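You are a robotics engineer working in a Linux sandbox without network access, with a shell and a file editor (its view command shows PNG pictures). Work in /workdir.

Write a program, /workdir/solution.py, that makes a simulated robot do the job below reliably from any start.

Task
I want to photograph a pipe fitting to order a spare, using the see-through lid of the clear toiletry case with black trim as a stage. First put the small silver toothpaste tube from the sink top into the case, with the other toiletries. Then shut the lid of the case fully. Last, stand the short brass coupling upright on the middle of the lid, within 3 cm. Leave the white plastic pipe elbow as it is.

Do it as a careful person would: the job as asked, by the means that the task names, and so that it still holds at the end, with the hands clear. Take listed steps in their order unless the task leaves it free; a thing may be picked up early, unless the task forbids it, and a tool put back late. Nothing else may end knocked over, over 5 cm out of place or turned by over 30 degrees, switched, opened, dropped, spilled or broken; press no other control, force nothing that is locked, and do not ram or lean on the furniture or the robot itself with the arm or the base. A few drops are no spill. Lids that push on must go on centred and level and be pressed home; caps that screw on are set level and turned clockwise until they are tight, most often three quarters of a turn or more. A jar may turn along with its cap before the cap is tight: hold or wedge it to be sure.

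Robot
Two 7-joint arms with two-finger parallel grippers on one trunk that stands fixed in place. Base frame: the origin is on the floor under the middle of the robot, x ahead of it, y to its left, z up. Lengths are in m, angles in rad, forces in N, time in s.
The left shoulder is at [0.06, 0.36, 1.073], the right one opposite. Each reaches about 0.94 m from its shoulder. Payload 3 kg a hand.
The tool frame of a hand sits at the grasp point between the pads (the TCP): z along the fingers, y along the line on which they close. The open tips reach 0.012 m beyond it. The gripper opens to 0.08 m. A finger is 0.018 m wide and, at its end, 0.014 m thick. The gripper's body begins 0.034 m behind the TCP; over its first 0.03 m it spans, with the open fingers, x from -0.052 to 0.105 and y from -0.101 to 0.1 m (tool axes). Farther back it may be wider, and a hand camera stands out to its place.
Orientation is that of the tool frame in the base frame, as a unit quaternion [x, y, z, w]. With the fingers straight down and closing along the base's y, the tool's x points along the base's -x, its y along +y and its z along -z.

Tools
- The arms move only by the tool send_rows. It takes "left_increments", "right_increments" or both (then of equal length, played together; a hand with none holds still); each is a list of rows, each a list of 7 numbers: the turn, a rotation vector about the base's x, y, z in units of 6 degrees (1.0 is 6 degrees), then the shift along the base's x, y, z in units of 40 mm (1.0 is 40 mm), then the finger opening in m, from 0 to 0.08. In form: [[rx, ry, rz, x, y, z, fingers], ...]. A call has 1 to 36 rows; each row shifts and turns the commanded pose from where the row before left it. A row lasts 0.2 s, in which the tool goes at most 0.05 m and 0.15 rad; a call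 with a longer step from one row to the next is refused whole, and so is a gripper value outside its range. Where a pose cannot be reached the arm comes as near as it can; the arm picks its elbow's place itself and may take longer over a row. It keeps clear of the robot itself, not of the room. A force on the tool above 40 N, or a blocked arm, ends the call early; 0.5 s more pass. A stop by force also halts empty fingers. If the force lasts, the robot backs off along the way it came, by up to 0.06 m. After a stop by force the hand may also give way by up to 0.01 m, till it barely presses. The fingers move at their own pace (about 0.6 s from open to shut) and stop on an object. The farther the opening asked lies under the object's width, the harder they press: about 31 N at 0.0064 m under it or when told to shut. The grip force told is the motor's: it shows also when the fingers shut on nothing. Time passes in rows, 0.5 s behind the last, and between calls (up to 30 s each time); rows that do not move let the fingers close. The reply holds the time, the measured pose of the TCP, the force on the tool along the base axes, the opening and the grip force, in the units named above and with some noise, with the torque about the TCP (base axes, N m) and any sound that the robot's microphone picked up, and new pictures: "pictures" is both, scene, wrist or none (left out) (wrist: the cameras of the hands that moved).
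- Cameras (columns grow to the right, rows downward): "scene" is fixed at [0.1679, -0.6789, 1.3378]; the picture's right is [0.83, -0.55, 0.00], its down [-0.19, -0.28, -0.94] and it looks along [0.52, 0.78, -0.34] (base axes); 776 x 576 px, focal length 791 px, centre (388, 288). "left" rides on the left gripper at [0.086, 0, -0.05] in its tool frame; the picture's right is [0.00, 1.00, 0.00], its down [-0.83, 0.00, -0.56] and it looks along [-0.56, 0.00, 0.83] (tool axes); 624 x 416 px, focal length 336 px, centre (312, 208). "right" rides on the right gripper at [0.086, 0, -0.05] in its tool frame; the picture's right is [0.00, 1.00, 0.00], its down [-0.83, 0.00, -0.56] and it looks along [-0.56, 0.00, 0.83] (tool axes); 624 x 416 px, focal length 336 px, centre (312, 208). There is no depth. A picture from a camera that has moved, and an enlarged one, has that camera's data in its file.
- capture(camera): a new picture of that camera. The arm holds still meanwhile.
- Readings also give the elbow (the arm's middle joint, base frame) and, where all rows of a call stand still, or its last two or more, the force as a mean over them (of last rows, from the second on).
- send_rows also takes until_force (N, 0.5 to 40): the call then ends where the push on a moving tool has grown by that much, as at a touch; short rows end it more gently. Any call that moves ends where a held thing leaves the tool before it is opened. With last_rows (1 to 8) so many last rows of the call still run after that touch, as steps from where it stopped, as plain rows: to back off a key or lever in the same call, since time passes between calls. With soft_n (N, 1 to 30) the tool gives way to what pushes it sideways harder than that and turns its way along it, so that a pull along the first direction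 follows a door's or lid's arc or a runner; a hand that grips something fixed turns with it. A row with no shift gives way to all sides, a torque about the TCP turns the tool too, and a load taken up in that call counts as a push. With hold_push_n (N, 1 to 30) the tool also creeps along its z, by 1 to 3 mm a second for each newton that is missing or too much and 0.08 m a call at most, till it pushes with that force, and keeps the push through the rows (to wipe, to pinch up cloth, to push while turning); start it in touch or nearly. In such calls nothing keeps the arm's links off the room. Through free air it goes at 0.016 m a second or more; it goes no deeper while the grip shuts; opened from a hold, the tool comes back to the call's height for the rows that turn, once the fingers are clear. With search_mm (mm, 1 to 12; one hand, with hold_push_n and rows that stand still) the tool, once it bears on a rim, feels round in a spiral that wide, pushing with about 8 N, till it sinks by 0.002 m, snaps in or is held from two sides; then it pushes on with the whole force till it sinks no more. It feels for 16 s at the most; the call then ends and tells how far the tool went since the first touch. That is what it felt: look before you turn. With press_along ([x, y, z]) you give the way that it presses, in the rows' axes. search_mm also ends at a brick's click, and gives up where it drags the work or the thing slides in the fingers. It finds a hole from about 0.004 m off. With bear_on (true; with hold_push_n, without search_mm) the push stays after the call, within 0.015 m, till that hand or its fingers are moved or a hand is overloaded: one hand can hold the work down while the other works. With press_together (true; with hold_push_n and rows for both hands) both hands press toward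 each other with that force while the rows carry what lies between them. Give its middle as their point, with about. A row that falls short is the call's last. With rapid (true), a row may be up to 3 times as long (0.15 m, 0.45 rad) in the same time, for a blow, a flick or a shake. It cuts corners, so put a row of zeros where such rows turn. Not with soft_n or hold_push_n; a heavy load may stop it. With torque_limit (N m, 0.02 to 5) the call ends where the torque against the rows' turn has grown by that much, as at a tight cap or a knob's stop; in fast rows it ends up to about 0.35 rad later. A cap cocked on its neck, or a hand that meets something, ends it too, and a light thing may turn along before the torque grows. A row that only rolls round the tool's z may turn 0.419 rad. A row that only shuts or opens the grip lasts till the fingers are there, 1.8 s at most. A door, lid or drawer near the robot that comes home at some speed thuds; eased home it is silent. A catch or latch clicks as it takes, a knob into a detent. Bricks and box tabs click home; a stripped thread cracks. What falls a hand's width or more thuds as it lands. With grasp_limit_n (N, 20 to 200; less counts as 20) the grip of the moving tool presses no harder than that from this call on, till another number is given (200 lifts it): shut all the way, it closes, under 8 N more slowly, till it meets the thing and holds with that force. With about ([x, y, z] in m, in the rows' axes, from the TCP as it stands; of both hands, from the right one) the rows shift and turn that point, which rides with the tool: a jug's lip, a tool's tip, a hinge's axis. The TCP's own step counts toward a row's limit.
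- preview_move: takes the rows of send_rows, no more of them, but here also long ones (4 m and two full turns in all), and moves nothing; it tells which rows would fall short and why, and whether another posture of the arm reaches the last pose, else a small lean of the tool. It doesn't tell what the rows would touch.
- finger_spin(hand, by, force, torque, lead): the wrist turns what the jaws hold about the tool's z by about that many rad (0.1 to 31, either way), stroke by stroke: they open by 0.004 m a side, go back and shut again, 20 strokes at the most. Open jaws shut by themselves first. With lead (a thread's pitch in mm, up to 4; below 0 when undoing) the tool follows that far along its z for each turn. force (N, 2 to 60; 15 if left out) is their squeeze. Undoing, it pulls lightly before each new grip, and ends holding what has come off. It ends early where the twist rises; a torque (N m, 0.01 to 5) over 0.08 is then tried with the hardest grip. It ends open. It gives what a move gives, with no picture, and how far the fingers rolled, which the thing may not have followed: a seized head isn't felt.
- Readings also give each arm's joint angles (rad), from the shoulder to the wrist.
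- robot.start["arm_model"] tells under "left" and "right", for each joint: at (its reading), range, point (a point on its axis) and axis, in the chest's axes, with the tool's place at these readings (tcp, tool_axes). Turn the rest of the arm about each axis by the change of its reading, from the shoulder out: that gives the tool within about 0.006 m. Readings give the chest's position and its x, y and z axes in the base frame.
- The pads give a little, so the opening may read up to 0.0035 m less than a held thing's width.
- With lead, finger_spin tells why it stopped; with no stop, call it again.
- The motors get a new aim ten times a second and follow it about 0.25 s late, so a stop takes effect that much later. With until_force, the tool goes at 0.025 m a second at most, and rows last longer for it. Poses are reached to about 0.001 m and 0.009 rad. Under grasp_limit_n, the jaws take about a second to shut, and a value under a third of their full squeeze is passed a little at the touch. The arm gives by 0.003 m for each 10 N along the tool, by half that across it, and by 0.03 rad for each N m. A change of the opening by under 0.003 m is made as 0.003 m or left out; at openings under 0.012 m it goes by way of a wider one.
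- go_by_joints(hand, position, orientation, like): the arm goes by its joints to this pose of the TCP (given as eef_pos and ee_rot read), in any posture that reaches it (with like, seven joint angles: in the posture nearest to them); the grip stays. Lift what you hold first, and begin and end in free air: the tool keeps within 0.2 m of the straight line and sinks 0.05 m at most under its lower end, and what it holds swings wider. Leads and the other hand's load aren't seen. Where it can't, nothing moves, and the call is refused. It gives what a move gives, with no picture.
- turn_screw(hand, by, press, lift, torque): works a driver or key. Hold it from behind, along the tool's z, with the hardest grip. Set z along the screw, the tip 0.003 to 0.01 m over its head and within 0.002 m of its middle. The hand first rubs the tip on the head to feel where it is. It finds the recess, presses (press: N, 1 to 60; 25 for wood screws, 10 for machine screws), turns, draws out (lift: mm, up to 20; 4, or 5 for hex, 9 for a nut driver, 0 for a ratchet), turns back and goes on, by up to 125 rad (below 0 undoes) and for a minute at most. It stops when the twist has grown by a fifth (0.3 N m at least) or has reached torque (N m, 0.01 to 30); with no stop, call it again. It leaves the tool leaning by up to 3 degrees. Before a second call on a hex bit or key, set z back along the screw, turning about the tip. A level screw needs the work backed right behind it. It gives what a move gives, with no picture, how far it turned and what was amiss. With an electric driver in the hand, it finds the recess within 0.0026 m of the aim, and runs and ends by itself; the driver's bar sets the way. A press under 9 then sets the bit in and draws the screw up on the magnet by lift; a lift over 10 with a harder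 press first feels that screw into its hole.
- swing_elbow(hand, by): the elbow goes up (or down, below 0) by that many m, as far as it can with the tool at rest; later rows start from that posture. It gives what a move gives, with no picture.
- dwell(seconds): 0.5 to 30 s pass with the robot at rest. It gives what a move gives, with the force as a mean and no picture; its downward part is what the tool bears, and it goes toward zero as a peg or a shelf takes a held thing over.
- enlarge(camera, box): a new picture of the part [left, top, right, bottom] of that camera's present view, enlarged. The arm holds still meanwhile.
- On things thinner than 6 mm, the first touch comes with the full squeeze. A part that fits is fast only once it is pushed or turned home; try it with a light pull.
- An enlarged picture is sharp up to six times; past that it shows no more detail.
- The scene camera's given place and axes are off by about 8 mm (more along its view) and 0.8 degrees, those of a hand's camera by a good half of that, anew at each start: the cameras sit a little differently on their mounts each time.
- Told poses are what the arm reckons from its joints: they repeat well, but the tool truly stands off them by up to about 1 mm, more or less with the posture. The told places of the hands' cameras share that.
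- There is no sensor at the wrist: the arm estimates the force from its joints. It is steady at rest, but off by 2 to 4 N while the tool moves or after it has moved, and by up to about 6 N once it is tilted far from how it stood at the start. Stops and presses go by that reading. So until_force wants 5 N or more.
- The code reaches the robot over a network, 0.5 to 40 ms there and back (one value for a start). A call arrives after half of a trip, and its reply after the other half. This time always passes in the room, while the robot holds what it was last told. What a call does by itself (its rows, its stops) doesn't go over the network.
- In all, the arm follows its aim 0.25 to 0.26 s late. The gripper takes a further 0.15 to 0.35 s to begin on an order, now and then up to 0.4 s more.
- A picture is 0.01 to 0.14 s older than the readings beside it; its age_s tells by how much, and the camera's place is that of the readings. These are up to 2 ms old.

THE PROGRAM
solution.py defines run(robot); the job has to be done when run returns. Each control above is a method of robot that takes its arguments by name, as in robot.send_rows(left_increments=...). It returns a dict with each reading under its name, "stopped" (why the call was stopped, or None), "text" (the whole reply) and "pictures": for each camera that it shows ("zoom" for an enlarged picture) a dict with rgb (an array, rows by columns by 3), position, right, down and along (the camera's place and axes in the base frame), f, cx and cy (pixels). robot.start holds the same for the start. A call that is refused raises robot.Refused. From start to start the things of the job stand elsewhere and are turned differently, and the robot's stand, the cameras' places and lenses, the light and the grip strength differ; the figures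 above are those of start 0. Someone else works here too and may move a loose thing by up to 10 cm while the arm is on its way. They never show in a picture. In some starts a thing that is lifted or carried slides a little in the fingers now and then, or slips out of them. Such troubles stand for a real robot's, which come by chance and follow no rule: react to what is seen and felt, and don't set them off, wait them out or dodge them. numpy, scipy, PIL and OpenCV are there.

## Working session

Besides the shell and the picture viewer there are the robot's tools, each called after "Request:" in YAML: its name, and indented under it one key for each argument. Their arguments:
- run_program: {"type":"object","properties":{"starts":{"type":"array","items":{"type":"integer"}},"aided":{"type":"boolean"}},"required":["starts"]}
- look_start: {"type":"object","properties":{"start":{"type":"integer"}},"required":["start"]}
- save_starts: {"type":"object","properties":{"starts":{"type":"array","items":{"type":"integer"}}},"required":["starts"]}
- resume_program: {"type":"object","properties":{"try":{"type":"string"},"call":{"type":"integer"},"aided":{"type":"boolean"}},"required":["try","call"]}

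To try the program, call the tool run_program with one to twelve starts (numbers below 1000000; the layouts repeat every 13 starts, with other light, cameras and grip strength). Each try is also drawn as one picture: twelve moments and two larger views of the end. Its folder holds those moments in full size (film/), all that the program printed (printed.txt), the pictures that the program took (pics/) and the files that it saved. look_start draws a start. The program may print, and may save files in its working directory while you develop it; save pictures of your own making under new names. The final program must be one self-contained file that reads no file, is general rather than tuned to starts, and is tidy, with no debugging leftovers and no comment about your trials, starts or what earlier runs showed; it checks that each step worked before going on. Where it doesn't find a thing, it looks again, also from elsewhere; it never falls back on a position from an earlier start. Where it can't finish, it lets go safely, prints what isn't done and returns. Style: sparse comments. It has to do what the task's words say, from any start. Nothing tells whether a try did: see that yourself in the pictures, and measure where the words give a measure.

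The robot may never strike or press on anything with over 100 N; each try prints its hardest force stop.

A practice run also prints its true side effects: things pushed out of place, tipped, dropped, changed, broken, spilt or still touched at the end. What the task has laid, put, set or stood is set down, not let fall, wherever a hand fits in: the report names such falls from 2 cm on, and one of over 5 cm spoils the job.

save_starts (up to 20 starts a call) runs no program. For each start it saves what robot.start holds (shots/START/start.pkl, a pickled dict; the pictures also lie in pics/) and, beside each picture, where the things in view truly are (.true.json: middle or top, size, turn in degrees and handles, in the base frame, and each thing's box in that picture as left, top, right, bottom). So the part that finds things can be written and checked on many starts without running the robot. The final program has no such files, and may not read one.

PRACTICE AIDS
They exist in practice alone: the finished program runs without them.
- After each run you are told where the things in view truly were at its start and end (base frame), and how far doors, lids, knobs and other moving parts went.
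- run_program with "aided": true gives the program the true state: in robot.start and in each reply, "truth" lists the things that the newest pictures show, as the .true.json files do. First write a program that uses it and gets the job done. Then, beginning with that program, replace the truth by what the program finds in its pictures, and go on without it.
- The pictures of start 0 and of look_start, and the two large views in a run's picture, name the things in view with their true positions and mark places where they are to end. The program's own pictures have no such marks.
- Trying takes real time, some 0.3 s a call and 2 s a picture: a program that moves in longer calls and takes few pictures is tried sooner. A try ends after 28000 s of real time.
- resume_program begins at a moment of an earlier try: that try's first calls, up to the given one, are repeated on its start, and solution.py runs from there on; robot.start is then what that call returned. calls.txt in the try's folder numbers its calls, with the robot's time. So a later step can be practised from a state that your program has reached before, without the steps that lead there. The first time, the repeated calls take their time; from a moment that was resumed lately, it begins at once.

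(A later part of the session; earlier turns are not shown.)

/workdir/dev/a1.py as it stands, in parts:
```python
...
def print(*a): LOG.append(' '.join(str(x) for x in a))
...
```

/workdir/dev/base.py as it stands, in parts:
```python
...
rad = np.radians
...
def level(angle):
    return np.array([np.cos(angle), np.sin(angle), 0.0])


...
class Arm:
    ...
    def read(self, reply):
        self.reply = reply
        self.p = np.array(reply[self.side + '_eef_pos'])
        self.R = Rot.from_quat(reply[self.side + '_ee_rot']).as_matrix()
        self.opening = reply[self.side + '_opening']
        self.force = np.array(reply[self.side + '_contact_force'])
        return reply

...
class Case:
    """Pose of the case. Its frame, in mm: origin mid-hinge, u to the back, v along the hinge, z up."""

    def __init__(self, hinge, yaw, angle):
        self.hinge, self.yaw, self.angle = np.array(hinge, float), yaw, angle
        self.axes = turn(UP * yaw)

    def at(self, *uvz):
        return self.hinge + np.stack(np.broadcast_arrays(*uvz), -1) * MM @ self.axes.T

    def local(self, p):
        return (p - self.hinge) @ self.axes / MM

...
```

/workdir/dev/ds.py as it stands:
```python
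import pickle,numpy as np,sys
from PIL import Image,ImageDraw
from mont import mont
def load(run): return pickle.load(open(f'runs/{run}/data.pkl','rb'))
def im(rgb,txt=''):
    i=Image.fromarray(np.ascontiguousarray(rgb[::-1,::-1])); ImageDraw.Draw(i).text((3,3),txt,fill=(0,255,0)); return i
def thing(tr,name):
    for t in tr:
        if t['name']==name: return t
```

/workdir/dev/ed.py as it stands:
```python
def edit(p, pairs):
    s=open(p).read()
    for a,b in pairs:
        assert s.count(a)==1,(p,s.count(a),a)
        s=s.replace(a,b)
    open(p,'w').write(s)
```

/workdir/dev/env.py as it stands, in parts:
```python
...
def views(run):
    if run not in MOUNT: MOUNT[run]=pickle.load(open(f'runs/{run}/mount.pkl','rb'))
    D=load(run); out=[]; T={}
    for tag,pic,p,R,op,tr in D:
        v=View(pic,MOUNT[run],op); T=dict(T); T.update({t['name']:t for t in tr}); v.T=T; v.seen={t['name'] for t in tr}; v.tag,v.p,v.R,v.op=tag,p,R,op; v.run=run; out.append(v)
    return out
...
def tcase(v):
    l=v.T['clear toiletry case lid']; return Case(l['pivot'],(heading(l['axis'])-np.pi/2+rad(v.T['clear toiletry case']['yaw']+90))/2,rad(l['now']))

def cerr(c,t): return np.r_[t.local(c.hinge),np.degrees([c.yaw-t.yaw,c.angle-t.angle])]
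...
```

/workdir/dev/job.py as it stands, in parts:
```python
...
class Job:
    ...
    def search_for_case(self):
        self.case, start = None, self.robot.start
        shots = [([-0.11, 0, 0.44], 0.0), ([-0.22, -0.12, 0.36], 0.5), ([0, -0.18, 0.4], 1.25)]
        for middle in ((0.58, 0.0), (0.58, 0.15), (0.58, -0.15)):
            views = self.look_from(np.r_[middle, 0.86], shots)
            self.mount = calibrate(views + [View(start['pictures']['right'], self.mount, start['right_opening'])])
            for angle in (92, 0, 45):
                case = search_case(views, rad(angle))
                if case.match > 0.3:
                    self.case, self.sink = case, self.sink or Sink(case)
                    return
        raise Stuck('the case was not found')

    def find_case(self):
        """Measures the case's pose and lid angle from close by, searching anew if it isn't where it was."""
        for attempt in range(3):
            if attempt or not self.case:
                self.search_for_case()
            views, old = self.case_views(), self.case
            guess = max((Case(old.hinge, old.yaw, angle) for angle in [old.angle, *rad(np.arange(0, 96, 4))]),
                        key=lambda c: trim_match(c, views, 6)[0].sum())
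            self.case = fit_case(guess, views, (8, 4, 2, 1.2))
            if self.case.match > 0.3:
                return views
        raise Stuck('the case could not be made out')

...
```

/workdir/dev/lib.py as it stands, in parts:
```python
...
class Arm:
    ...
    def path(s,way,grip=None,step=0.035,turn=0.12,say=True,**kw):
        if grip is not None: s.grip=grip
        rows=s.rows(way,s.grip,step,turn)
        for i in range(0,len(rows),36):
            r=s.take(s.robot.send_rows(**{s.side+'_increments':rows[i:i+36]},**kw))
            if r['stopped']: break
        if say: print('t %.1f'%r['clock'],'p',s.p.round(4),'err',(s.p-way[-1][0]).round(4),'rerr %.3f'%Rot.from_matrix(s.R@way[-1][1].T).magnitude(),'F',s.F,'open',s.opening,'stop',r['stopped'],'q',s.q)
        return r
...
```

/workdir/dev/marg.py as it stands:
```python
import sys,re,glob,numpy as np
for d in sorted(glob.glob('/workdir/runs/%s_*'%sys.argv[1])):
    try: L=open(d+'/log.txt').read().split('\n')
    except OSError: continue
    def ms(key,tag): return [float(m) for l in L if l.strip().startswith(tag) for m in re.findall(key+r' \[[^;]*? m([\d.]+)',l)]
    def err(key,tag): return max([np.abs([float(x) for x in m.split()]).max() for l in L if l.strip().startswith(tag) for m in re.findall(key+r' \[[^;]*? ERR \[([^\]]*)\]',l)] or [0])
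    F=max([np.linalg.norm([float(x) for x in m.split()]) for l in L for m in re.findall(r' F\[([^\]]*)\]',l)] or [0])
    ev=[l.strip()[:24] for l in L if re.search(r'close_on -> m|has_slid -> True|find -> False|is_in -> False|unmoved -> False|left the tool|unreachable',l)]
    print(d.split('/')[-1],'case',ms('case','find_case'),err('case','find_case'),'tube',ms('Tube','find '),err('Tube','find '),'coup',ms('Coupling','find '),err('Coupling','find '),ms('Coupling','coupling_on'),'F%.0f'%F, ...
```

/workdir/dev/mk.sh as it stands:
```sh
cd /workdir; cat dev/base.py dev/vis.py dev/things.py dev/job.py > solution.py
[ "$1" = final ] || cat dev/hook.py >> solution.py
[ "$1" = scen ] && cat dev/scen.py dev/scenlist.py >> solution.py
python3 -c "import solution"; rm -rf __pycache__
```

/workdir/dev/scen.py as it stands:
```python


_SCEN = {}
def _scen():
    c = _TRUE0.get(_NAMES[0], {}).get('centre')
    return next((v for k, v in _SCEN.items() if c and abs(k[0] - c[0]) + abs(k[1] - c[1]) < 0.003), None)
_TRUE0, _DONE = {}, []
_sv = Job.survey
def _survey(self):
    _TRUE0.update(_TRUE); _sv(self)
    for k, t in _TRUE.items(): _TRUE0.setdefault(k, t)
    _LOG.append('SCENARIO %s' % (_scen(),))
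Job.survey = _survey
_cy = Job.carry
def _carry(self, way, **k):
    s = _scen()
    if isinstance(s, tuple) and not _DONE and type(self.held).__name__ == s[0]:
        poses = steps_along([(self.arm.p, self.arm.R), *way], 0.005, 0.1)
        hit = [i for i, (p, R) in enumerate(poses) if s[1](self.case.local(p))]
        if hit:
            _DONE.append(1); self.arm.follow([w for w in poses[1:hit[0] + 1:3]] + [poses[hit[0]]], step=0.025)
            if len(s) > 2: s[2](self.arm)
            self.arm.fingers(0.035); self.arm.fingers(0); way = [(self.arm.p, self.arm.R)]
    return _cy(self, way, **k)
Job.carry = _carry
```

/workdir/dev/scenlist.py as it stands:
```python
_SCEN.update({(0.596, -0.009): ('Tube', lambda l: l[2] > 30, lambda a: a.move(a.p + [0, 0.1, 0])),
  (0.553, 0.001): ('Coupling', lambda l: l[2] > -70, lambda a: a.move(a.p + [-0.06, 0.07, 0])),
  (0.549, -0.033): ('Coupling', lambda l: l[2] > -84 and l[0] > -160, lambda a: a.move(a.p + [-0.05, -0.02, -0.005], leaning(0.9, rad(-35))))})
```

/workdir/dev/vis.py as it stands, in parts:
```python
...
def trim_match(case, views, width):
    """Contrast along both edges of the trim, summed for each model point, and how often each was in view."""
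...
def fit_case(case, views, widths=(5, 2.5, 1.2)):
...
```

```bash
cd /workdir && grep -B12 -A8 'case_unmoved -> False' runs/024_start77/log.txt | grep -v '^      pic [0-9]* $' | grep -v case_views | cut -c1-200; cat > dev/t27.py <<'EOF'
exec(open('dev/env.py').read())
import os
rng=np.random.default_rng(0); good=[]; bad=[]; um=[]; ub=[]
for run in sorted(os.listdir('runs')):
    if run<'021' or not os.path.exists(f'runs/{run}/data.pkl'): continue
    V=views(run); c=[v for v in V if v.tag.startswith('case_views')]
    for a,b in list(zip(c[::2],c[1::2]))[1:3]:
        T=tcase(b); good.append((T.angle>1,fit_case(T,[a,b]).match))
        for k in range(3):
            old=Case(T.hinge+level(rng.uniform(0,6.3))*rng.uniform(0.015,0.08),T.yaw+rng.normal()*0.1,T.angle)
            g=max((Case(old.hinge, old.yaw, angle) for angle in [old.angle, *rad(np.arange(0, 96, 4))]),key=lambda c: trim_match(c, [a,b], 6)[0].sum())
            f=fit_case(g,[a,b],(8,4,2,1.2))
            if abs(cerr(f,T)).max()>4: bad.append(f.match)
    row=[]
    for v in V:
        if v.tag.startswith('case_unmoved') or v.tag.startswith('swing_lid') or v.tag.startswith('press_lid') or (v.tag.startswith('bring') and v.p[2]>1.0):
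            T=tcase(v); m,s=trim_match(T,[v],5); row.append('%s %.2f'%(v.tag[:9],m.sum()/max(s.sum(),1)))
    print(run,row)
good=np.array(good); print('open',good[good[:,0]==1,1].min(),'shut',np.sort(good[good[:,0]==0,1])[:4].round(2).tolist(),'false',np.sort(bad)[-8:].round(2).tolist(),len(bad))
EOF
timeout 570 python3 dev/t27.py
```

```text
      find_case -> : case [0.743  0.0287 0.9574] 12.7 92.9 m0.53 ERR [-1.  -0.3  0.4] -0.1
      tube_is_in -> True: 
 64.1 swing_lid<shut_lid       [0.7312 0.0218 1.0978] t22 y103 F[-0.  1.  1.] op 0.0353  
      case_unmoved -> True: 
 66.8 swing_lid<shut_lid       [0.7388 0.0224 1.0461] t22 y103 F[-2.  1.  2.] op 0.0353  
 68.5 swing_lid<shut_lid       [0.7388 0.0223 1.0459] t22 y103 F[-1.  1.  2.] op 0.0178 lid 91.6 [0.744, 0.029, 0.957] 
 73.9 swing_lid<shut_lid       [0.6701 0.0071 1.0092] t48 y103 F[1. 1. 7.] op 0.0155 toothpaste [0.718, 0.021, 0.925] -88.0 0 | case [0.712, 0.001, 0.908] -77.0 0 | lid 39.4 [0.74, 0.028, 0.957] 
 75.0 swing_lid<shut_lid       [0.6702 0.0073 1.0072] t48 y103 F[-1.  1.  3.] op 0.0297 toothpaste [0.719, 0.021, 0.925] -88.0 0 | case [0.712, 0.001, 0.907] -77.0 0 | lid 39.2 [0.741, 0.028, 0.957] 
 76.1 swing_lid<shut_lid       [0.6474 0.0021 1.0219] t48 y103 F[-3.  1.  3.] op 0.0297  
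 77.7 press_lid<shut_lid       [0.6607 0.0052 1.0328] t20 y103 F[-1.  1.  1.] op 0.0  
      case_unmoved -> False: case [0.743  0.0287 0.9574] 12.7 38.0 m0.00 ERR [2.  0.7 0.4] -1.2
      find_case -> : case [0.7394 0.0278 0.9572] 12.4 38.9 m0.43 ERR [-1.6 -0.2  0.2] -0.3
 85.3 press_lid<shut_lid       [0.657  0.0037 1.0342] t20 y103 F[0. 0. 1.] op 0.0  
      case_unmoved -> True: 
021_start26 ['bring<pac 0.48', 'swing_lid 0.43', 'press_lid 0.26', 'bring<sta 0.44']
021_start27 ['bring<pac 0.55', 'swing_lid 0.39', 'press_lid 0.25', 'bring<sta 0.41']
021_start28 ['bring<pac 0.63', 'swing_lid 0.48', 'press_lid 0.20', 'bring<sta 0.44']
021_start35 ['bring<pac 0.48', 'swing_lid 0.44', 'press_lid 0.23', 'bring<sta 0.39']
021_start36 ['bring<pac 0.49', 'swing_lid 0.43', 'press_lid 0.27', 'bring<sta 0.41']
021_start38 ['bring<pac 0.55', 'swing_lid 0.43', 'press_lid 0.26', 'bring<sta 0.42']
024_start60 ['bring<pac 0.52', 'swing_lid 0.48', 'press_lid 0.29', 'bring<sta 0.44']
024_start67 ['bring<pac 0.51', 'swing_lid 0.46', 'press_lid 0.19', 'bring<sta 0.31']
024_start68 ['bring<pac 0.57', 'swing_lid 0.47', 'press_lid 0.26', 'bring<sta 0.36']
024_start69 ['bring<pac 0.61', 'swing_lid 0.43', 'press_lid 0.27', 'bring<sta 0.43']
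024_start70 ['bring<pac 0.59', 'swing_lid 0.48', 'press_lid 0.25', 'bring<sta 0.37']
024_start71 ['bring<pac 0.61', 'swing_lid 0.45', 'press_lid 0.28', 'bring<sta 0.44']
024_start72 ['bring<pac 0.45', 'swing_lid 0.46', 'press_lid 0.26', 'bring<sta 0.40']
024_start73 ['bring<pac 0.50', 'swing_lid 0.45', 'press_lid 0.28', 'bring<sta 0.41']
024_start76 ['bring<pac 0.46', 'swing_lid 0.48', 'press_lid 0.22', 'bring<sta 0.41']
024_start77 ['bring<pac 0.58', 'swing_lid 0.45', 'press_lid 0.17', 'press_lid 0.19', 'bring<sta 0.42']
open 0.5081195 shut [0.3499999940395355, 0.38999998569488525, 0.38999998569488525, 0.4000000059604645] false [0.14000000059604645, 0.15000000596046448, 0.1599999964237213, 0.1599999964237213, 0.18000000715255737, 0.2199999988079071, 0.23000000417232513, 0.3199999928474426] 87
```

```bash
cd /workdir && python3 - <<'EOF'
exec(open('/workdir/dev/ed.py').read())
edit('dev/base.py',[('''v along the hinge, z up."""

''','''v along the hinge, z up."""
    sure = 0.27

''')])
edit('dev/job.py',[("                if case.match > 0.3:","                if case.match > case.sure:"),("            if self.case.match > 0.3:","            if self.case.match > self.case.sure:")])
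EOF
sh dev/mk.sh scen
```

```text
(no output)
```

Request:
run_program:
  starts: [2,3,4]
  aided: true

```text
start 2: the program ran to its end; ended at 179 s after 153 calls; force stops 0; side effects: none; picture: runs/025_start2/film.png
truly, at the start (base frame, m): travel toothpaste middle [0.549, -0.033, 0.855], turned 159.0 degrees; clear toiletry case middle [0.665, 0.002, 0.907], turned -77.0 degrees; clear toiletry case lid middle [0.704, 0.034, 0.993], turned to 92.3 degrees (shut 0.0, open 95.0); brass coupling middle [0.351, 0.017, 0.861], turned -38.0 degrees; bathroom window middle [0.856, -0.183, 1.246], slid to 0.0 (shut 0.0, open 0.46); sink cold tap middle [0.732, 0.197, 0.927], turned to 0.0 degrees (shut 0.0, open 80.0); soap dispenser pump middle [0.706, 0.462, 1.002], slid to -0.0 (shut 0.0, open 0.014); sink hot tap middle [0.732, 0.315, 0.927], turned to 0.0 degrees (shut 0.0, open 80.0); pop-up rod middle [0.758, 0.256, 0.926], slid to -0.0 (shut 0.0, open 0.03); small hairbrush middle [0.637, 0.007, 0.9], turned -78.0 degrees
truly, at the end (base frame, m): travel toothpaste middle [0.668, 0.017, 0.925], turned -95.0 degrees; clear toiletry case middle [0.672, 0.003, 0.907], turned -76.0 degrees; clear toiletry case lid middle [0.665, 0.025, 0.967], turned to -0.0 degrees (shut 0.0, open 95.0); brass coupling middle [0.668, 0.021, 0.996], turned 31.0 degrees; small hairbrush middle [0.644, 0.009, 0.9], turned -77.0 degrees; toothbrush case middle [0.675, 0.029, 0.889], turned -72.0 degrees; travel spray middle [0.645, 0.017, 0.876], turned -72.0 degrees; bathroom window middle [0.856, -0.183, 1.246], slid to 0.0 (shut 0.0, open 0.46); sink cold tap middle [0.732, 0.197, 0.927], turned to 0.0 degrees (shut 0.0, open 80.0);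 shower curtain middle [0.272, 0.652, 1.049], its own corners [[-0.031, 0.652, 0.171], [0.605, 0.637, 0.171], [0.58, 0.677, 1.93], [0.0, 0.717, 1.93]], 3% lying open; pop-up rod middle [0.758, 0.256, 0.926], slid to -0.0 (shut 0.0, open 0.03); soap dispenser pump middle [0.706, 0.462, 1.002], slid to -0.0 (shut 0.0, open 0.014); sink hot tap middle [0.732, 0.315, 0.927], turned to 0.0 degrees (shut 0.0, open 80.0)
truly, parts that move: clear toiletry case lid turns from 0 (shut) to 95 (open) degrees: 92.3 at the start, 0 to 92.4 on the way, -0 at the end; bathroom window slides from 0 (shut) to 460 (open) mm: 0 at the start, 0 to 0 on the way, 0 at the end; sink cold tap turns from 0 (shut) to 80 (open) degrees: 0 at the start, 0 to 0 on the way, 0 at the end; soap dispenser pump slides from 0 (shut) to 14 (open) mm: -0 at the start, -0 to -0 on the way, -0 at the end; sink hot tap turns from 0 (shut) to 80 (open) degrees: 0 at the start, 0 to 0 on the way, 0 at the end; pop-up rod slides from 0 (shut) to 30 (open) mm: -0 at the start, -0 to -0 on the way, -0 at the end; pop-up stopper slides from 0 (shut) to 12 (open) mm: 0 at the start, 0 to 0 on the way, 0 at the end; flush lever turns from 0 (shut) to 28 (open) degrees: -0 at the start, -0 to -0 on the way, -0 at the end

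start 3: the program ran to its end; ended at 155 s after 140 calls; force stops 0; side effects: pipe coupling1 tipped; pipe coupling1 was dropped, not set down; picture: runs/025_start3/film.png
truly, at the start (base frame, m): travel toothpaste middle [0.553, 0.001, 0.855], turned 152.0 degrees; clear toiletry case middle [0.715, 0.002, 0.907], turned -77.0 degrees; clear toiletry case lid middle [0.754, 0.034, 0.993], turned to 92.3 degrees (shut 0.0, open 95.0); brass coupling middle [0.441, -0.032, 0.861], turned -137.0 degrees; soap dispenser pump middle [0.756, 0.462, 1.002], slid to -0.0 (shut 0.0, open 0.014); sink hot tap middle [0.782, 0.315, 0.927], turned to 0.0 degrees (shut 0.0, open 80.0); bathroom window middle [0.906, -0.183, 1.246], slid to 0.0 (shut 0.0, open 0.46); sink cold tap middle [0.782, 0.196, 0.927], turned to 0.0 degrees (shut 0.0, open 80.0); soap dispenser middle [0.764, 0.457, 0.919], turned -125.0 degrees; oval sponge middle [0.773, 0.381, 0.877]; palm brush middle [0.762, 0.529, 0.902], turned -90.0 degrees; air freshener can button middle [0.403, -0.507, 0.968], slid to -0.0 (shut 0.0, open 0.004); plastic pipe elbow middle [0.542, 0.514, 0.855], turned -90.0 degrees; small hairbrush middle [0.687, 0.007, 0.9], turned -78.0 degrees; artificial boxwood middle [0.411, -0.326, 0.824], turned -95.0 degrees
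truly, at the end (base frame, m): travel toothpaste middle [0.699, 0.018, 0.921], turned -79.0 degrees; clear toiletry case middle [0.72, 0.001, 0.907], turned -78.0 degrees; clear toiletry case lid middle [0.713, 0.022, 0.967], turned to -0.0 degrees (shut 0.0, open 95.0); brass coupling middle [0.512, 0.232, 0.73], turned -5.0 degrees; pop-up stopper middle [0.595, 0.25, 0.734], slid to 0.0 (shut 0.0, open 0.012); small hairbrush middle [0.691, 0.007, 0.9], turned -79.0 degrees; travel spray middle [0.693, 0.015, 0.876], turned -73.0 degrees; plastic pipe elbow middle [0.542, 0.514, 0.855], turned -90.0 degrees; sink cold tap middle [0.782, 0.196, 0.927], turned to 0.0 degrees (shut 0.0, open 80.0); toothbrush case middle [0.723, 0.026, 0.889], turned -73.0 degrees; sink hot tap middle [0.782, 0.315, 0.927], turned to 0.0 degrees (shut 0.0, open 80.0); oval sponge middle [0.773, 0.381, 0.877]; shower curtain middle [0.322, 0.651, 1.049], its own corners [[0.019, 0.652, 0.171], [0.655, 0.637, 0.171], [0.63, 0.677, 1.93], [0.05, 0.717, 1.93]], 3% lying open; soap dispenser pump middle [0.756, 0.462, 1.002], slid to -0.0 (shut 0.0, open 0.014); soap dispenser middle [0.764, 0.457, 0.919], turned -125.0 degrees
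truly, parts that move: clear toiletry case lid turns from 0 (shut) to 95 (open) degrees: 92.3 at the start, -0 to 92.4 on the way, -0 at the end; soap dispenser pump slides from 0 (shut) to 14 (open) mm: -0 at the start, -0 to -0 on the way, -0 at the end; sink hot tap turns from 0 (shut) to 80 (open) degrees: 0 at the start, 0 to 0 on the way, 0 at the end; bathroom window slides from 0 (shut) to 460 (open) mm: 0 at the start, 0 to 0 on the way, 0 at the end; sink cold tap turns from 0 (shut) to 80 (open) degrees: 0 at the start, 0 to 0 on the way, 0 at the end; air freshener can button slides from 0 (shut) to 4 (open) mm: -0 at the start, -0 to -0 on the way, -0 at the end; pop-up rod slides from 0 (shut) to 30 (open) mm: -0 at the start, -0 to -0 on the way, -0 at the end; pop-up stopper slides from 0 (shut) to 12 (open) mm: 0 at the start, 0 to 0 on the way, 0 at the end
Not done: stand the coupling on the lid (there is no room to grip the brass coupling).

start 4: the program ran to its end; ended at 117 s after 152 calls; force stops 0; side effects: travel tube was dropped, not set down; picture: runs/025_start4/film.png
truly, at the start (base frame, m): travel toothpaste middle [0.596, -0.009, 0.855], turned -156.0 degrees; clear toiletry case middle [0.716, 0.002, 0.907], turned -78.0 degrees; clear toiletry case lid middle [0.756, 0.033, 0.993], turned to 92.3 degrees (shut 0.0, open 95.0); brass coupling middle [0.425, -0.038, 0.861], turned -24.0 degrees; soap dispenser pump middle [0.756, 0.462, 1.002], slid to -0.0 (shut 0.0, open 0.014); sink hot tap middle [0.782, 0.315, 0.927], turned to 0.0 degrees (shut 0.0, open 80.0); sink cold tap middle [0.782, 0.197, 0.927], turned to 0.0 degrees (shut 0.0, open 80.0); pop-up rod middle [0.808, 0.256, 0.926],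 slid to -0.0 (shut 0.0, open 0.03); soap dispenser middle [0.764, 0.457, 0.919], turned -125.0 degrees; oval sponge middle [0.773, 0.381, 0.877]; bathroom window middle [0.906, -0.183, 1.246], slid to 0.0 (shut 0.0, open 0.46); small hairbrush middle [0.688, 0.008, 0.899], turned -79.0 degrees; palm brush middle [0.762, 0.529, 0.902], turned -90.0 degrees; toothbrush case middle [0.721, 0.026, 0.889], turned -73.0 degrees; travel spray middle [0.69, 0.017, 0.876], turned -72.0 degrees; plastic pipe elbow middle [0.541, 0.515, 0.855], turned -90.0 degrees
truly, at the end (base frame, m): travel toothpaste middle [0.577, 0.294, 0.733], turned -179.0 degrees; clear toiletry case middle [0.716, 0.002, 0.907], turned -78.0 degrees; clear toiletry case lid middle [0.756, 0.033, 0.993], turned to 92.3 degrees (shut 0.0, open 95.0); brass coupling middle [0.425, -0.038, 0.861], turned -24.0 degrees; sink cold tap middle [0.782, 0.197, 0.927], turned to 0.0 degrees (shut 0.0, open 80.0); small hairbrush middle [0.688, 0.008, 0.899], turned -79.0 degrees; sink hot tap middle [0.782, 0.315, 0.927], turned to 0.0 degrees (shut 0.0, open 80.0); soap dispenser pump middle [0.756, 0.462, 1.002], slid to -0.0 (shut 0.0, open 0.014); pop-up rod middle [0.808, 0.256, 0.926], slid to -0.0 (shut 0.0, open 0.03); travel spray middle [0.69, 0.017, 0.876], turned -72.0 degrees; toothbrush case middle [0.721, 0.026, 0.889], turned -73.0 degrees; shower curtain middle [0.322, 0.652, 1.049], its own corners [[0.019, 0.652, 0.171], [0.655, 0.637, 0.171], [0.63, 0.677, 1.93], [0.05, 0.717, 1.93]], 3% lying open; plastic pipe elbow middle [0.541, 0.515, 0.855], turned -90.0 degrees; oval sponge middle [0.773, 0.381, 0.877]; pop-up stopper middle [0.595, 0.25, 0.734], slid to 0.0 (shut 0.0, open 0.012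); soap dispenser middle [0.764, 0.457, 0.919], turned -125.0 degrees
truly, parts that move: clear toiletry case lid turns from 0 (shut) to 95 (open) degrees: 92.3 at the start, 92.3 to 92.3 on the way, 92.3 at the end; soap dispenser pump slides from 0 (shut) to 14 (open) mm: -0 at the start, -0 to -0 on the way, -0 at the end; sink hot tap turns from 0 (shut) to 80 (open) degrees: 0 at the start, 0 to 0 on the way, 0 at the end; sink cold tap turns from 0 (shut) to 80 (open) degrees: 0 at the start, 0 to 0 on the way, 0 at the end; pop-up rod slides from 0 (shut) to 30 (open) mm: -0 at the start, -0 to -0 on the way, -0 at the end; bathroom window slides from 0 (shut) to 460 (open) mm: 0 at the start, 0 to 0 on the way, 0 at the end; pop-up stopper slides from 0 (shut) to 12 (open) mm: 0 at the start, 0 to 0 on the way, 0 at the end; flush lever turns from 0 (shut) to 28 (open) degrees: -0 at the start, -0 to -0 on the way, -0 at the end
Not done: put the tube into the case, shut the lid, stand the coupling on the lid (there is no room to grip the toothpaste tube).
```

```bash
cd /workdir && sh dev/mk.sh final && python3 dev/marg.py 025 | cut -c1-700
```

```text
025_start2 case [0.54, 0.52, 0.39, 0.4, 0.39] 1.9 tube [0.53] 0.9 coup [0.75, 0.75, 0.79] 1.2 [0.82] F8 ['moved', 'has_slid']
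025_start3 case [0.54, 0.53, 0.53, 0.41, 0.41] 1.5 tube [0.5, 0.45] 0.8 coup [0.79, 0.72] 2.7 [] F15 ['43.0 bring<pack_tube    ', 'tube_is_in -> False']
025_start4 case [0.55, 0.55] 1.0 tube [0.42, 0.43, 0.47, 0.48] 16.4 coup [0.73] 0.8 [] F5 ['moved', 'tube_is_in -> False', 'unreachable [0.546 0.292', 'unreachable [0.546 0.292', 'unreachable [0.546 0.292', 'unreachable [0.546 0.292', 'unreachable [0.546 0.292', 'unreachable [0.546 0.292', 'unreachable [0.546 0.292', 'unreachable [0.546 0.292', 'unreachable [0.546 0.292', 'unreachable [0.546 0.292', 'unreachable [0.546 0.292', 'moved', 'unreachable [0.514 0.215', 'unreachable [0.532 0.291', 'unreachable [0.532 0.291', 'unreachable [0.532 0.291', 'unreachable [0.532 0.291', 'unreachable [0.532 0.291', 'unreachable [0.532 0.291', 'unreachable [0.532 0.291', 'unreachable [0.532 0.291', 'unreach
```

```bash
cd /workdir && sh dev/mk.sh final && wc solution.py && awk 'length>120' solution.py | wc -l && grep -n -i "truth\|hook\|open(\|pickle\|start 0\|trial" solution.py | head; ls runs | tail -5; free -m
```

```text
 1232  6829 56119 solution.py
0
024_start76
024_start77
025_start2
025_start3
025_start4
               total        used        free      shared  buff/cache   available
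Mem:            3984         400        3240          13         571        3584
Swap:              0           0           0
```

```bash
cd /workdir && sed -n 1,420p solution.py
```

```text
import copy
from collections import namedtuple
from functools import cached_property, lru_cache
from itertools import product

import numpy as np
import cv2
from scipy.ndimage import maximum_filter
from scipy.optimize import least_squares, minimize
from scipy.spatial import ConvexHull
from scipy.spatial.distance import cdist
from scipy.spatial.transform import Rotation as Rot

MM = 0.001
UP = np.array([0.0, 0.0, 1.0])
DOWN = np.diag([-1.0, 1.0, -1.0])
CAM_AT = np.array([0.086, 0.0, -0.051])
CAM_AXES = np.array([[0, 1, 0], [-0.8270, 0, -0.5622], [-0.5622, 0, 0.8270]]).T
OPEN = 0.046
rad = np.radians


def unit(v):
    v = np.asarray(v, float)
    return v / np.linalg.norm(v)


def turn(vector):
    return Rot.from_rotvec(vector).as_matrix()


def heading(v):
    return np.arctan2(v[1], v[0])


def level(angle):
    return np.array([np.cos(angle), np.sin(angle), 0.0])


def join(tilt, yaw):
    return turn(tilt) @ turn(UP * yaw) @ DOWN


def split(R):
    """Tool orientation as tilt vector and yaw, the yaw unwrapped into the wrist's range."""
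    axis = np.cross(-UP, R[:, 2])
    n = np.linalg.norm(axis)
    tilt = axis / n * np.arctan2(n, -R[2, 2]) if n > 1e-9 else np.zeros(3)
    yaw = heading((turn(-tilt) @ R @ DOWN)[:, 0])
    return tilt, (yaw + rad(100)) % (2 * np.pi) - rad(100)


def suits_wrist(R):
    return rad(-68) < split(R)[1] < rad(222)


def leaning(yaw, lean, roll=0.0):
    """Hand that faces along yaw with its camera behind, leaning back and rolled sideways."""
    return turn(UP * yaw) @ turn([roll, 0, 0]) @ turn([0, -lean, 0]) @ DOWN


def looking(camera, target, yaw):
    along = unit(target - camera)
    right = level(yaw + np.pi / 2)
    right = unit(right - along * (along @ right))
    R = Rot.from_matrix(np.array([right, np.cross(along, right), along]).T @ CAM_AXES.T).as_matrix()
    return camera - R @ CAM_AT, R


def steps_along(way, step, swing):
    poses = [way[0]]
    for (p, R), (p2, R2) in zip(way, way[1:]):
        (t, yaw), (t2, yaw2) = split(R), split(R2)
        n = max(np.linalg.norm(p2 - p) / step, np.hypot(np.linalg.norm(t2 - t), yaw2 - yaw) / swing, 1)
        poses += [(p + (p2 - p) * k, join(t + (t2 - t) * k, yaw + (yaw2 - yaw) * k))
                  for k in np.linspace(0, 1, int(np.ceil(n)) + 1)[1:]]
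    return poses


class Arm:
    def __init__(self, robot, side):
        self.robot, self.side = robot, side
        self.read(robot.start)
        self.grip, self.text = min(self.opening, 0.08), ''

    def read(self, reply):
        self.reply = reply
        self.p = np.array(reply[self.side + '_eef_pos'])
        self.R = Rot.from_quat(reply[self.side + '_ee_rot']).as_matrix()
        self.opening = reply[self.side + '_opening']
        self.force = np.array(reply[self.side + '_contact_force'])
        return reply

    def rows(self, poses):
        return {self.side + '_increments': [
            [round(float(x), 6) for x in (*Rot.from_matrix(R2 @ R.T).as_rotvec() / rad(6), *(p2 - p) / 0.04, self.grip)]
            for (p, R), (p2, R2) in zip([(self.p, self.R), *poses], poses)]}

    def send(self, poses, **options):
        self.read(self.robot.send_rows(**self.rows(poses), **options))
        self.text += self.reply['text']
        p, R = poses[-1]
        return np.linalg.norm(self.p - p) < 4 * MM and Rot.from_matrix(self.R @ R.T).magnitude() < 0.04

    def follow(self, way, grip=None, step=0.035, swing=0.12, **options):
        """Goes through the poses; true if the last one was reached."""
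        self.grip, self.text = self.grip if grip is None else grip, ''
        poses = steps_along([(self.p, self.R), *way], step, swing)[1:]
        while True:
            arrived, poses = self.send(poses[:36], **options), poses[36:]
            if not poses or not arrived or self.reply['stopped']:
                return arrived and not poses

    def reaches(self, way):
        poses = steps_along([(self.p, self.R), *way], 0.1, 0.4)[1:]
        return self.side + ' hand would fall short' not in self.robot.preview_move(**self.rows(poses[:36]))

    def move(self, p, R=None, **options):
        return self.follow([(p, self.R if R is None else R)], **options)

    def fingers(self, grip, **options):
        self.move(self.p, grip=np.clip(grip, 0, 0.08), **options)
        return self.opening


def corners(xs, ys, zs):
    return list(product(xs, ys, zs))


def hand_parts(opening):
    """Corner points of the hand's convex parts in the tool frame."""
    half = opening / 2 / MM
    body = [(18, 95, -34), (21, 101, -43), (29, 98, -90), (32, 85, -110)]
    finger = [(9, 0, 12), (9, 14.5, 12), (9, 0, -8), (10.5, 26.5, -22), (10.5, 26.5, -34), (10.5, 10, -34)]
    parts = [[c for x, y, z in body for c in corners((-x, x), (-y, y), (z,))],
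             corners((-52, -28), (-16, 16), (-86, -48)),
             [(x, y, z) for x, z in [(93, -48), (107, -69), (85, -85), (70, -64)] for y in (-14, 14)],
             corners((-45, 45), (-90, 90), (-230, -108))]
    parts += [[(sx * x, side * (half + y), z) for x, y, z in finger for sx in (1, -1)] for side in (1, -1)]
    return [np.array(part) * MM for part in parts]


class Solid:
    """The hand, with what it holds, as convex parts."""

    def __init__(self, opening, held=()):
        parts = hand_parts(opening) + list(held)
        self.points = np.vstack(parts)
        self.faces = [np.unique(ConvexHull(part).equations.round(6), axis=0) for part in parts]

    def gaps(self, p, R, cloud):
        local = (cloud - p) @ R
        return np.min([(local @ f[:, :3].T + f[:, 3]).max(1) for f in self.faces], axis=0)

    def placed(self, p, R):
        return p + self.points @ R.T


empty_hand = lru_cache(Solid)


class Case:
    """Pose of the case. Its frame, in mm: origin mid-hinge, u to the back, v along the hinge, z up."""
    sure = 0.27

    def __init__(self, hinge, yaw, angle):
        self.hinge, self.yaw, self.angle = np.array(hinge, float), yaw, angle
        self.axes = turn(UP * yaw)

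    def at(self, *uvz):
        return self.hinge + np.stack(np.broadcast_arrays(*uvz), -1) * MM @ self.axes.T

    def local(self, p):
        return (p - self.hinge) @ self.axes / MM

    def on_lid(self, out, v, height, angle=None):
        angle = self.angle if angle is None else angle
        c, s = np.cos(angle), np.sin(angle)
        return self.at(-out * c + height * s, v, out * s + height * c)

    def outside(self, points):
        u, v, z = np.moveaxis(self.local(points), -1, 0)
        return (abs(u + 33) > 42) | (abs(v) > 100) | (z < -100) | (z > 10)

    def cloud(self, trim=2):
        v, u, bar = np.linspace(-94, 94, 40), np.linspace(-68, 2, 15), np.linspace(-29, 29, 13)
        dome = np.interp(abs(v), [0, 35, 62, 78, 94], [24, 24, 22, 16, 0])
        pieces = [self.on_lid(a, v, h) for a in np.linspace(0, 72, 15) for h in (0, dome)]
        pieces += [self.on_lid(82 + 8 * np.cos(t), bar, -8 + 8 * np.sin(t)) for t in np.arange(8) * np.pi / 4]
        for z in np.linspace(-2, -95, 12):
            w = np.interp(-z, [0, 50], [0, 7]) + trim
            pieces += [self.at(-67.5 - w, v, z), self.at(1.5 + w, v, z), self.at(u, -95 - w, z), self.at(u, 95 + w, z)]
        return np.vstack(pieces)


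class Sink:
    """The fixtures, placed by the case, which stands on the back right corner of the counter."""

    def __init__(self, case):
        self.corner = case.hinge - UP * 0.113
        self.counter, self.basin = self.corner[2], self.corner + [-0.1755, 0.227, 0]
        x, y, around = np.linspace(-0.12, 0.12, 25), np.linspace(-0.21, 0.21, 43), np.arange(12) * np.pi / 6
        rim = corners(x, (-0.21, 0.21), (0,)) + corners((-0.12, 0.12), y, (0,))
        stopper = [[0.026, -0.006, z] + 0.016 * level(a) for a in around for z in (-0.112, -0.1)]
        self.cloud = self.basin + np.vstack([rim, stopper])

    def trough(self, points):
        return self.counter - 0.127 * np.maximum(1 - (abs(points[..., 1] - self.basin[1]) / 0.216) ** 2.2, 0)

    def floor(self, points):
        wall = self.counter - 3.8 * np.maximum(0.118 - abs(points[..., 0] - self.basin[0]), 0)
        return np.maximum(self.trough(points), wall)

    def gap(self, points):
        """How well the points keep off the floor, the tap and the window."""
        x, y, z = (points - self.corner).T
        tap = np.max([np.interp(z, [0.06, 0.11], [-0.06, -0.11]) - x, 0.13 - y, z - 0.253], axis=0)
        return min(4 * (points[:, 2] - self.floor(points)).min(), tap.min(), 0.08 - x.max())


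def sample(image, pixels, border=cv2.BORDER_REPLICATE):
    grid = np.asarray(pixels, np.float32)
    grid = grid.reshape(-1, grid.shape[-2], 2)
    values = cv2.remap(image, grid, None, cv2.INTER_LINEAR, borderMode=border)
    return values.reshape(pixels.shape[:-1] + image.shape[2:])


def normalised(vectors):
    return vectors / (np.linalg.norm(vectors, axis=-1, keepdims=True) + 1e-12)


def climb(score, start, steps, widths):
    """Maximises score(x, edge width), from wide edges to sharp ones."""
    x = np.array(start, float)
    for width in widths:
        simplex = np.vstack([np.zeros(len(x)), np.eye(len(x))]) * width
        best = minimize(lambda d: -score(x + d * steps, width), simplex[0], method='Nelder-Mead',
                        options={'initial_simplex': simplex, 'xatol': 0.08 * width, 'fatol': 1, 'maxfev': 300})
        x = x + best.x * steps
    return x, -best.fun


def dark(view):
    grey = view.rgb.astype(np.float32) @ np.float32([0.45, 0.4, 0.15])
    return -np.log(grey + 0.1 * np.percentile(grey, 75))


def dark_lines(view):
    size = np.ones((31, 31), np.uint8)
    lines = np.clip(cv2.morphologyEx(view.map(dark, 1.0), cv2.MORPH_TOPHAT, size), 0, 0.8)
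    return lines - cv2.blur(lines, (41, 41))


class View:
    """A hand camera's picture; mount corrects the camera's told place (shift and turn in its own axes)."""

    def __init__(self, picture, mount, opening):
        self.opening = opening
        self.rgb = np.asarray(picture['rgb'])
        self.f, self.centre = picture['f'], np.array([picture['cx'], picture['cy']]) - 0.5
        told = np.array([picture['right'], picture['down'], picture['along']]).T
        self.told = np.array(picture['position']), Rot.from_matrix(told).as_matrix()
        self.widths = {}
        self.remount(mount)

    def remount(self, mount):
        self.mount = mount
        self.eye = self.told[0] + self.told[1] @ mount[:3]
        self.axes = self.told[1] @ turn(mount[3:])

    def depth(self, points):
        return (points - self.eye) @ self.axes[:, 2]

    def pixels(self, points):
        local = (points - self.eye) @ self.axes
        return local[..., :2] / np.maximum(local[..., 2:], 0.01) * self.f + self.centre

    def rays(self, pixels):
        flat = (np.asarray(pixels, float) - self.centre) / self.f
        rays = np.concatenate([flat, np.ones_like(flat[..., :1])], -1) @ self.axes.T
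        return rays / np.linalg.norm(rays, axis=-1, keepdims=True)

    @cached_property
    def cover(self):
        """1 where the picture shows the room, 0 on the hand's own fingers."""
        R = self.told[1] @ CAM_AXES.T
        hidden = np.zeros(self.rgb.shape[:2], np.uint8)
        for finger in hand_parts(self.opening)[-2:]:
            outline = self.pixels(self.told[0] + (finger - CAM_AT) @ R.T)
            cv2.fillConvexPoly(hidden, cv2.convexHull(outline.astype(np.int32)), 1)
        return 1 - cv2.dilate(hidden, np.ones((21, 21), np.uint8)).astype(np.float32)

    @lru_cache(32)
    def map(self, kind, blur=0.0):
        return cv2.GaussianBlur(self.map(kind), (0, 0), blur) if blur else kind(self)

    def past(self, case):
        """The same view, blind to whatever shows in or through the case."""
        view = copy.copy(self)
        view.cover = self.cover.copy()
        points = case.cloud(0)
        points = points[self.depth(points) > 0.02]
        if len(points):
            cv2.fillConvexPoly(view.cover, cv2.convexHull(self.pixels(points).astype(np.int32)), 0)
        return view

    def from_hand(self):
        """The same view in the hand's frame, with nothing masked."""
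        view = copy.copy(self)
        view.told, view.cover = (DOWN @ CAM_AT, DOWN @ CAM_AXES), np.ones(self.rgb.shape[:2], np.float32)
        view.remount(self.mount)
        return view

    def sees(self, pixels):
        return sample(self.cover, pixels, cv2.BORDER_CONSTANT)

    def contrast(self, kind, edge, outward, width):
        """How much more of the kind lies just inside each edge point than just outside it, from -1 to 1."""
        image = self.map(kind, 0.6 * width)
        step = sample(image, edge - outward * width) - sample(image, edge + outward * width)
        return step / np.sqrt(step ** 2 + 0.25)

    @cached_property
    def features(self):
        grey = cv2.cvtColor(self.rgb, cv2.COLOR_RGB2GRAY)
        mask = np.full(grey.shape, 255, np.uint8)
        mask[int(0.7 * len(mask)):] = 0
        keys, words = cv2.SIFT_create(1500, contrastThreshold=0.015).detectAndCompute(grey, mask)
        return np.array([k.pt for k in keys]) - 0.25, words


def tip_edges(opening):
    """Points on the outline of the black fingertips, each with a point just outside it, in the camera's axes."""
    edges = [((8.8, 9.4, 8), (8.8, 9.4, -4.7), (0, 1, 0)), ((6.3, 8, -6.2), (-4.2, 8, -6.2), (0, 1, 0)),
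             ((7.8, 2, 10.2), (7.8, 7.4, 10.2), (0, 0, 1))]
    points = np.hstack([[np.linspace(a, b, 6), np.linspace(a, b, 6) + out] for a, b, out in edges]) * MM
    points[..., 1] += opening / 2
    return np.hstack([points, points * [1, -1, 1]]) @ CAM_AXES


def shared_features(views):
    pairs = []
    for i, a in enumerate(views):
        for b in views[:i]:
            (pa, wa), (pb, wb) = a.features, b.features
            if np.linalg.norm(a.eye - b.eye) < 0.03 or min(len(pa), len(pb)) < 2:
                continue
            good = [m for m, n in cv2.BFMatcher().knnMatch(wa, wb, k=2) if m.distance < 0.8 * n.distance]
            if good:
                pairs.append((a, b, pa[[m.queryIdx for m in good]], pb[[m.trainIdx for m in good]]))
    return pairs


def calibrate(views):
    """The camera's mount error: its shift from where the fingertips show, its turn from features seen twice."""
    told, pairs = -CAM_AT @ CAM_AXES, shared_features(views)
    tips, image = tip_edges(np.mean([v.opening for v in views])), np.mean([v.map(dark) for v in views], 0)

    def tip_match(tcp, width):
        local = tips @ turn(spin) + np.reshape(tcp, (-1, 1, 1, 3))
        edge, outside = np.moveaxis(local[..., :2] / local[..., 2:] * views[0].f + views[0].centre, 1, 0)
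        outward, smooth = normalised(outside - edge) * width, cv2.GaussianBlur(image, (0, 0), 0.5 * width)
        return np.clip(sample(smooth, edge - outward) - sample(smooth, edge + outward), -1, 1).mean(-1)

    def misses(spin, scale):
        for view in views:
            view.remount(np.r_[told - turn(spin) @ tcp, spin])
        out = [spin / 0.012]
        for a, b, pa, pb in pairs:
            ra, rb, base = a.rays(pa), b.rays(pb), unit(b.eye - a.eye)
            na, nb = np.cross(base, ra), np.cross(base, rb)
            miss = (na * rb).sum(1) / np.sqrt((na ** 2 + nb ** 2).sum(1)) * a.f / scale
            out.append(np.sign(miss) * np.sqrt(np.log1p(miss ** 2)))
        return np.concatenate(out)

    spin = np.zeros(3)
    places = told + np.array(corners(*[np.linspace(-0.021, 0.021, 29)] * 3))
    tcp = places[np.argmax([tip_match(layer, 5) for layer in np.split(places, 29)])]
    for scale in (6, 3, 1, 0.4):
        tcp, _ = climb(lambda x, width: tip_match(x, width)[0], tcp, np.full(3, 0.0003), [np.clip(scale, 1.3, 3)])
        spin = least_squares(misses, spin, bounds=(-0.04, 0.04), x_scale=0.005, args=[scale]).x
    misses(spin, 1)
    return np.r_[told - turn(spin) @ tcp, spin]


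def polyline(points, n):
    points = np.array(points, float)
    run = np.r_[0, np.cumsum(np.linalg.norm(np.diff(points, axis=0), axis=1))]
    return np.array([np.interp(np.linspace(0, run[-1], n), run, c) for c in points.T]).T


def arch(half, n):
    return polyline([(a, -v, h) for a, v, h in half[:0:-1]] + half, n)


def trim_model():
    """The black trim as rows of: point, tangent, half width across a flat strap, rod radius, on the lid."""
    post = [(34, 90.5, -2), (36.5, 93.5, -12), (38.3, 96.5, -25), (39.7, 98.5, -40), (40.5, 99.5, -55),
            (40.5, 99.3, -70), (39, 97, -85)]
    rail = [(0, 22), (40, 22), (60, 21), (70, 19), (78, 15), (84, 10), (90, 1)]
    handle = [(81, 0, -9), (80, 20, -8), (78, 35, -5), (75.5, 50, 0), (73, 62, 6)]
    pieces = [(polyline([(side * u - 33.5, end * v, z) for u, v, z in post], 14), 0, 2.7, 0)
              for side in (1, -1) for end in (1, -1)]
    pieces += [(polyline([(-33.3, end * 96.5, -4), (-33.3, end * 99.5, -45)], 7), 10, 0.5, 0) for end in (1, -1)]
    pieces += [(arch([(a, v, h) for v, h in rail], 32), flat, rod, 1)
               for a, flat, rod in ((-0.5, 0, 2.7), (68, 0, 2.7), (33.7, 10, 0.5))]
    pieces.append((arch(handle, 20), 0, 5, 1))
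    return np.vstack([np.c_[line, normalised(np.gradient(line, axis=0)), np.tile(rest, (len(line), 1))]
                      for line, *rest in pieces])


TRIM = trim_model()


def trim_of(case):
    def place(points):
        return np.where(TRIM[:, 8:] > 0, case.on_lid(*points.T), case.at(*points.T))

    middle = place(TRIM[:, :3])
    return middle, place(TRIM[:, :3] + TRIM[:, 3:6]), place(TRIM[:, :3] + TRIM[:, 6:7] * [1, 0, 0]) - middle
```

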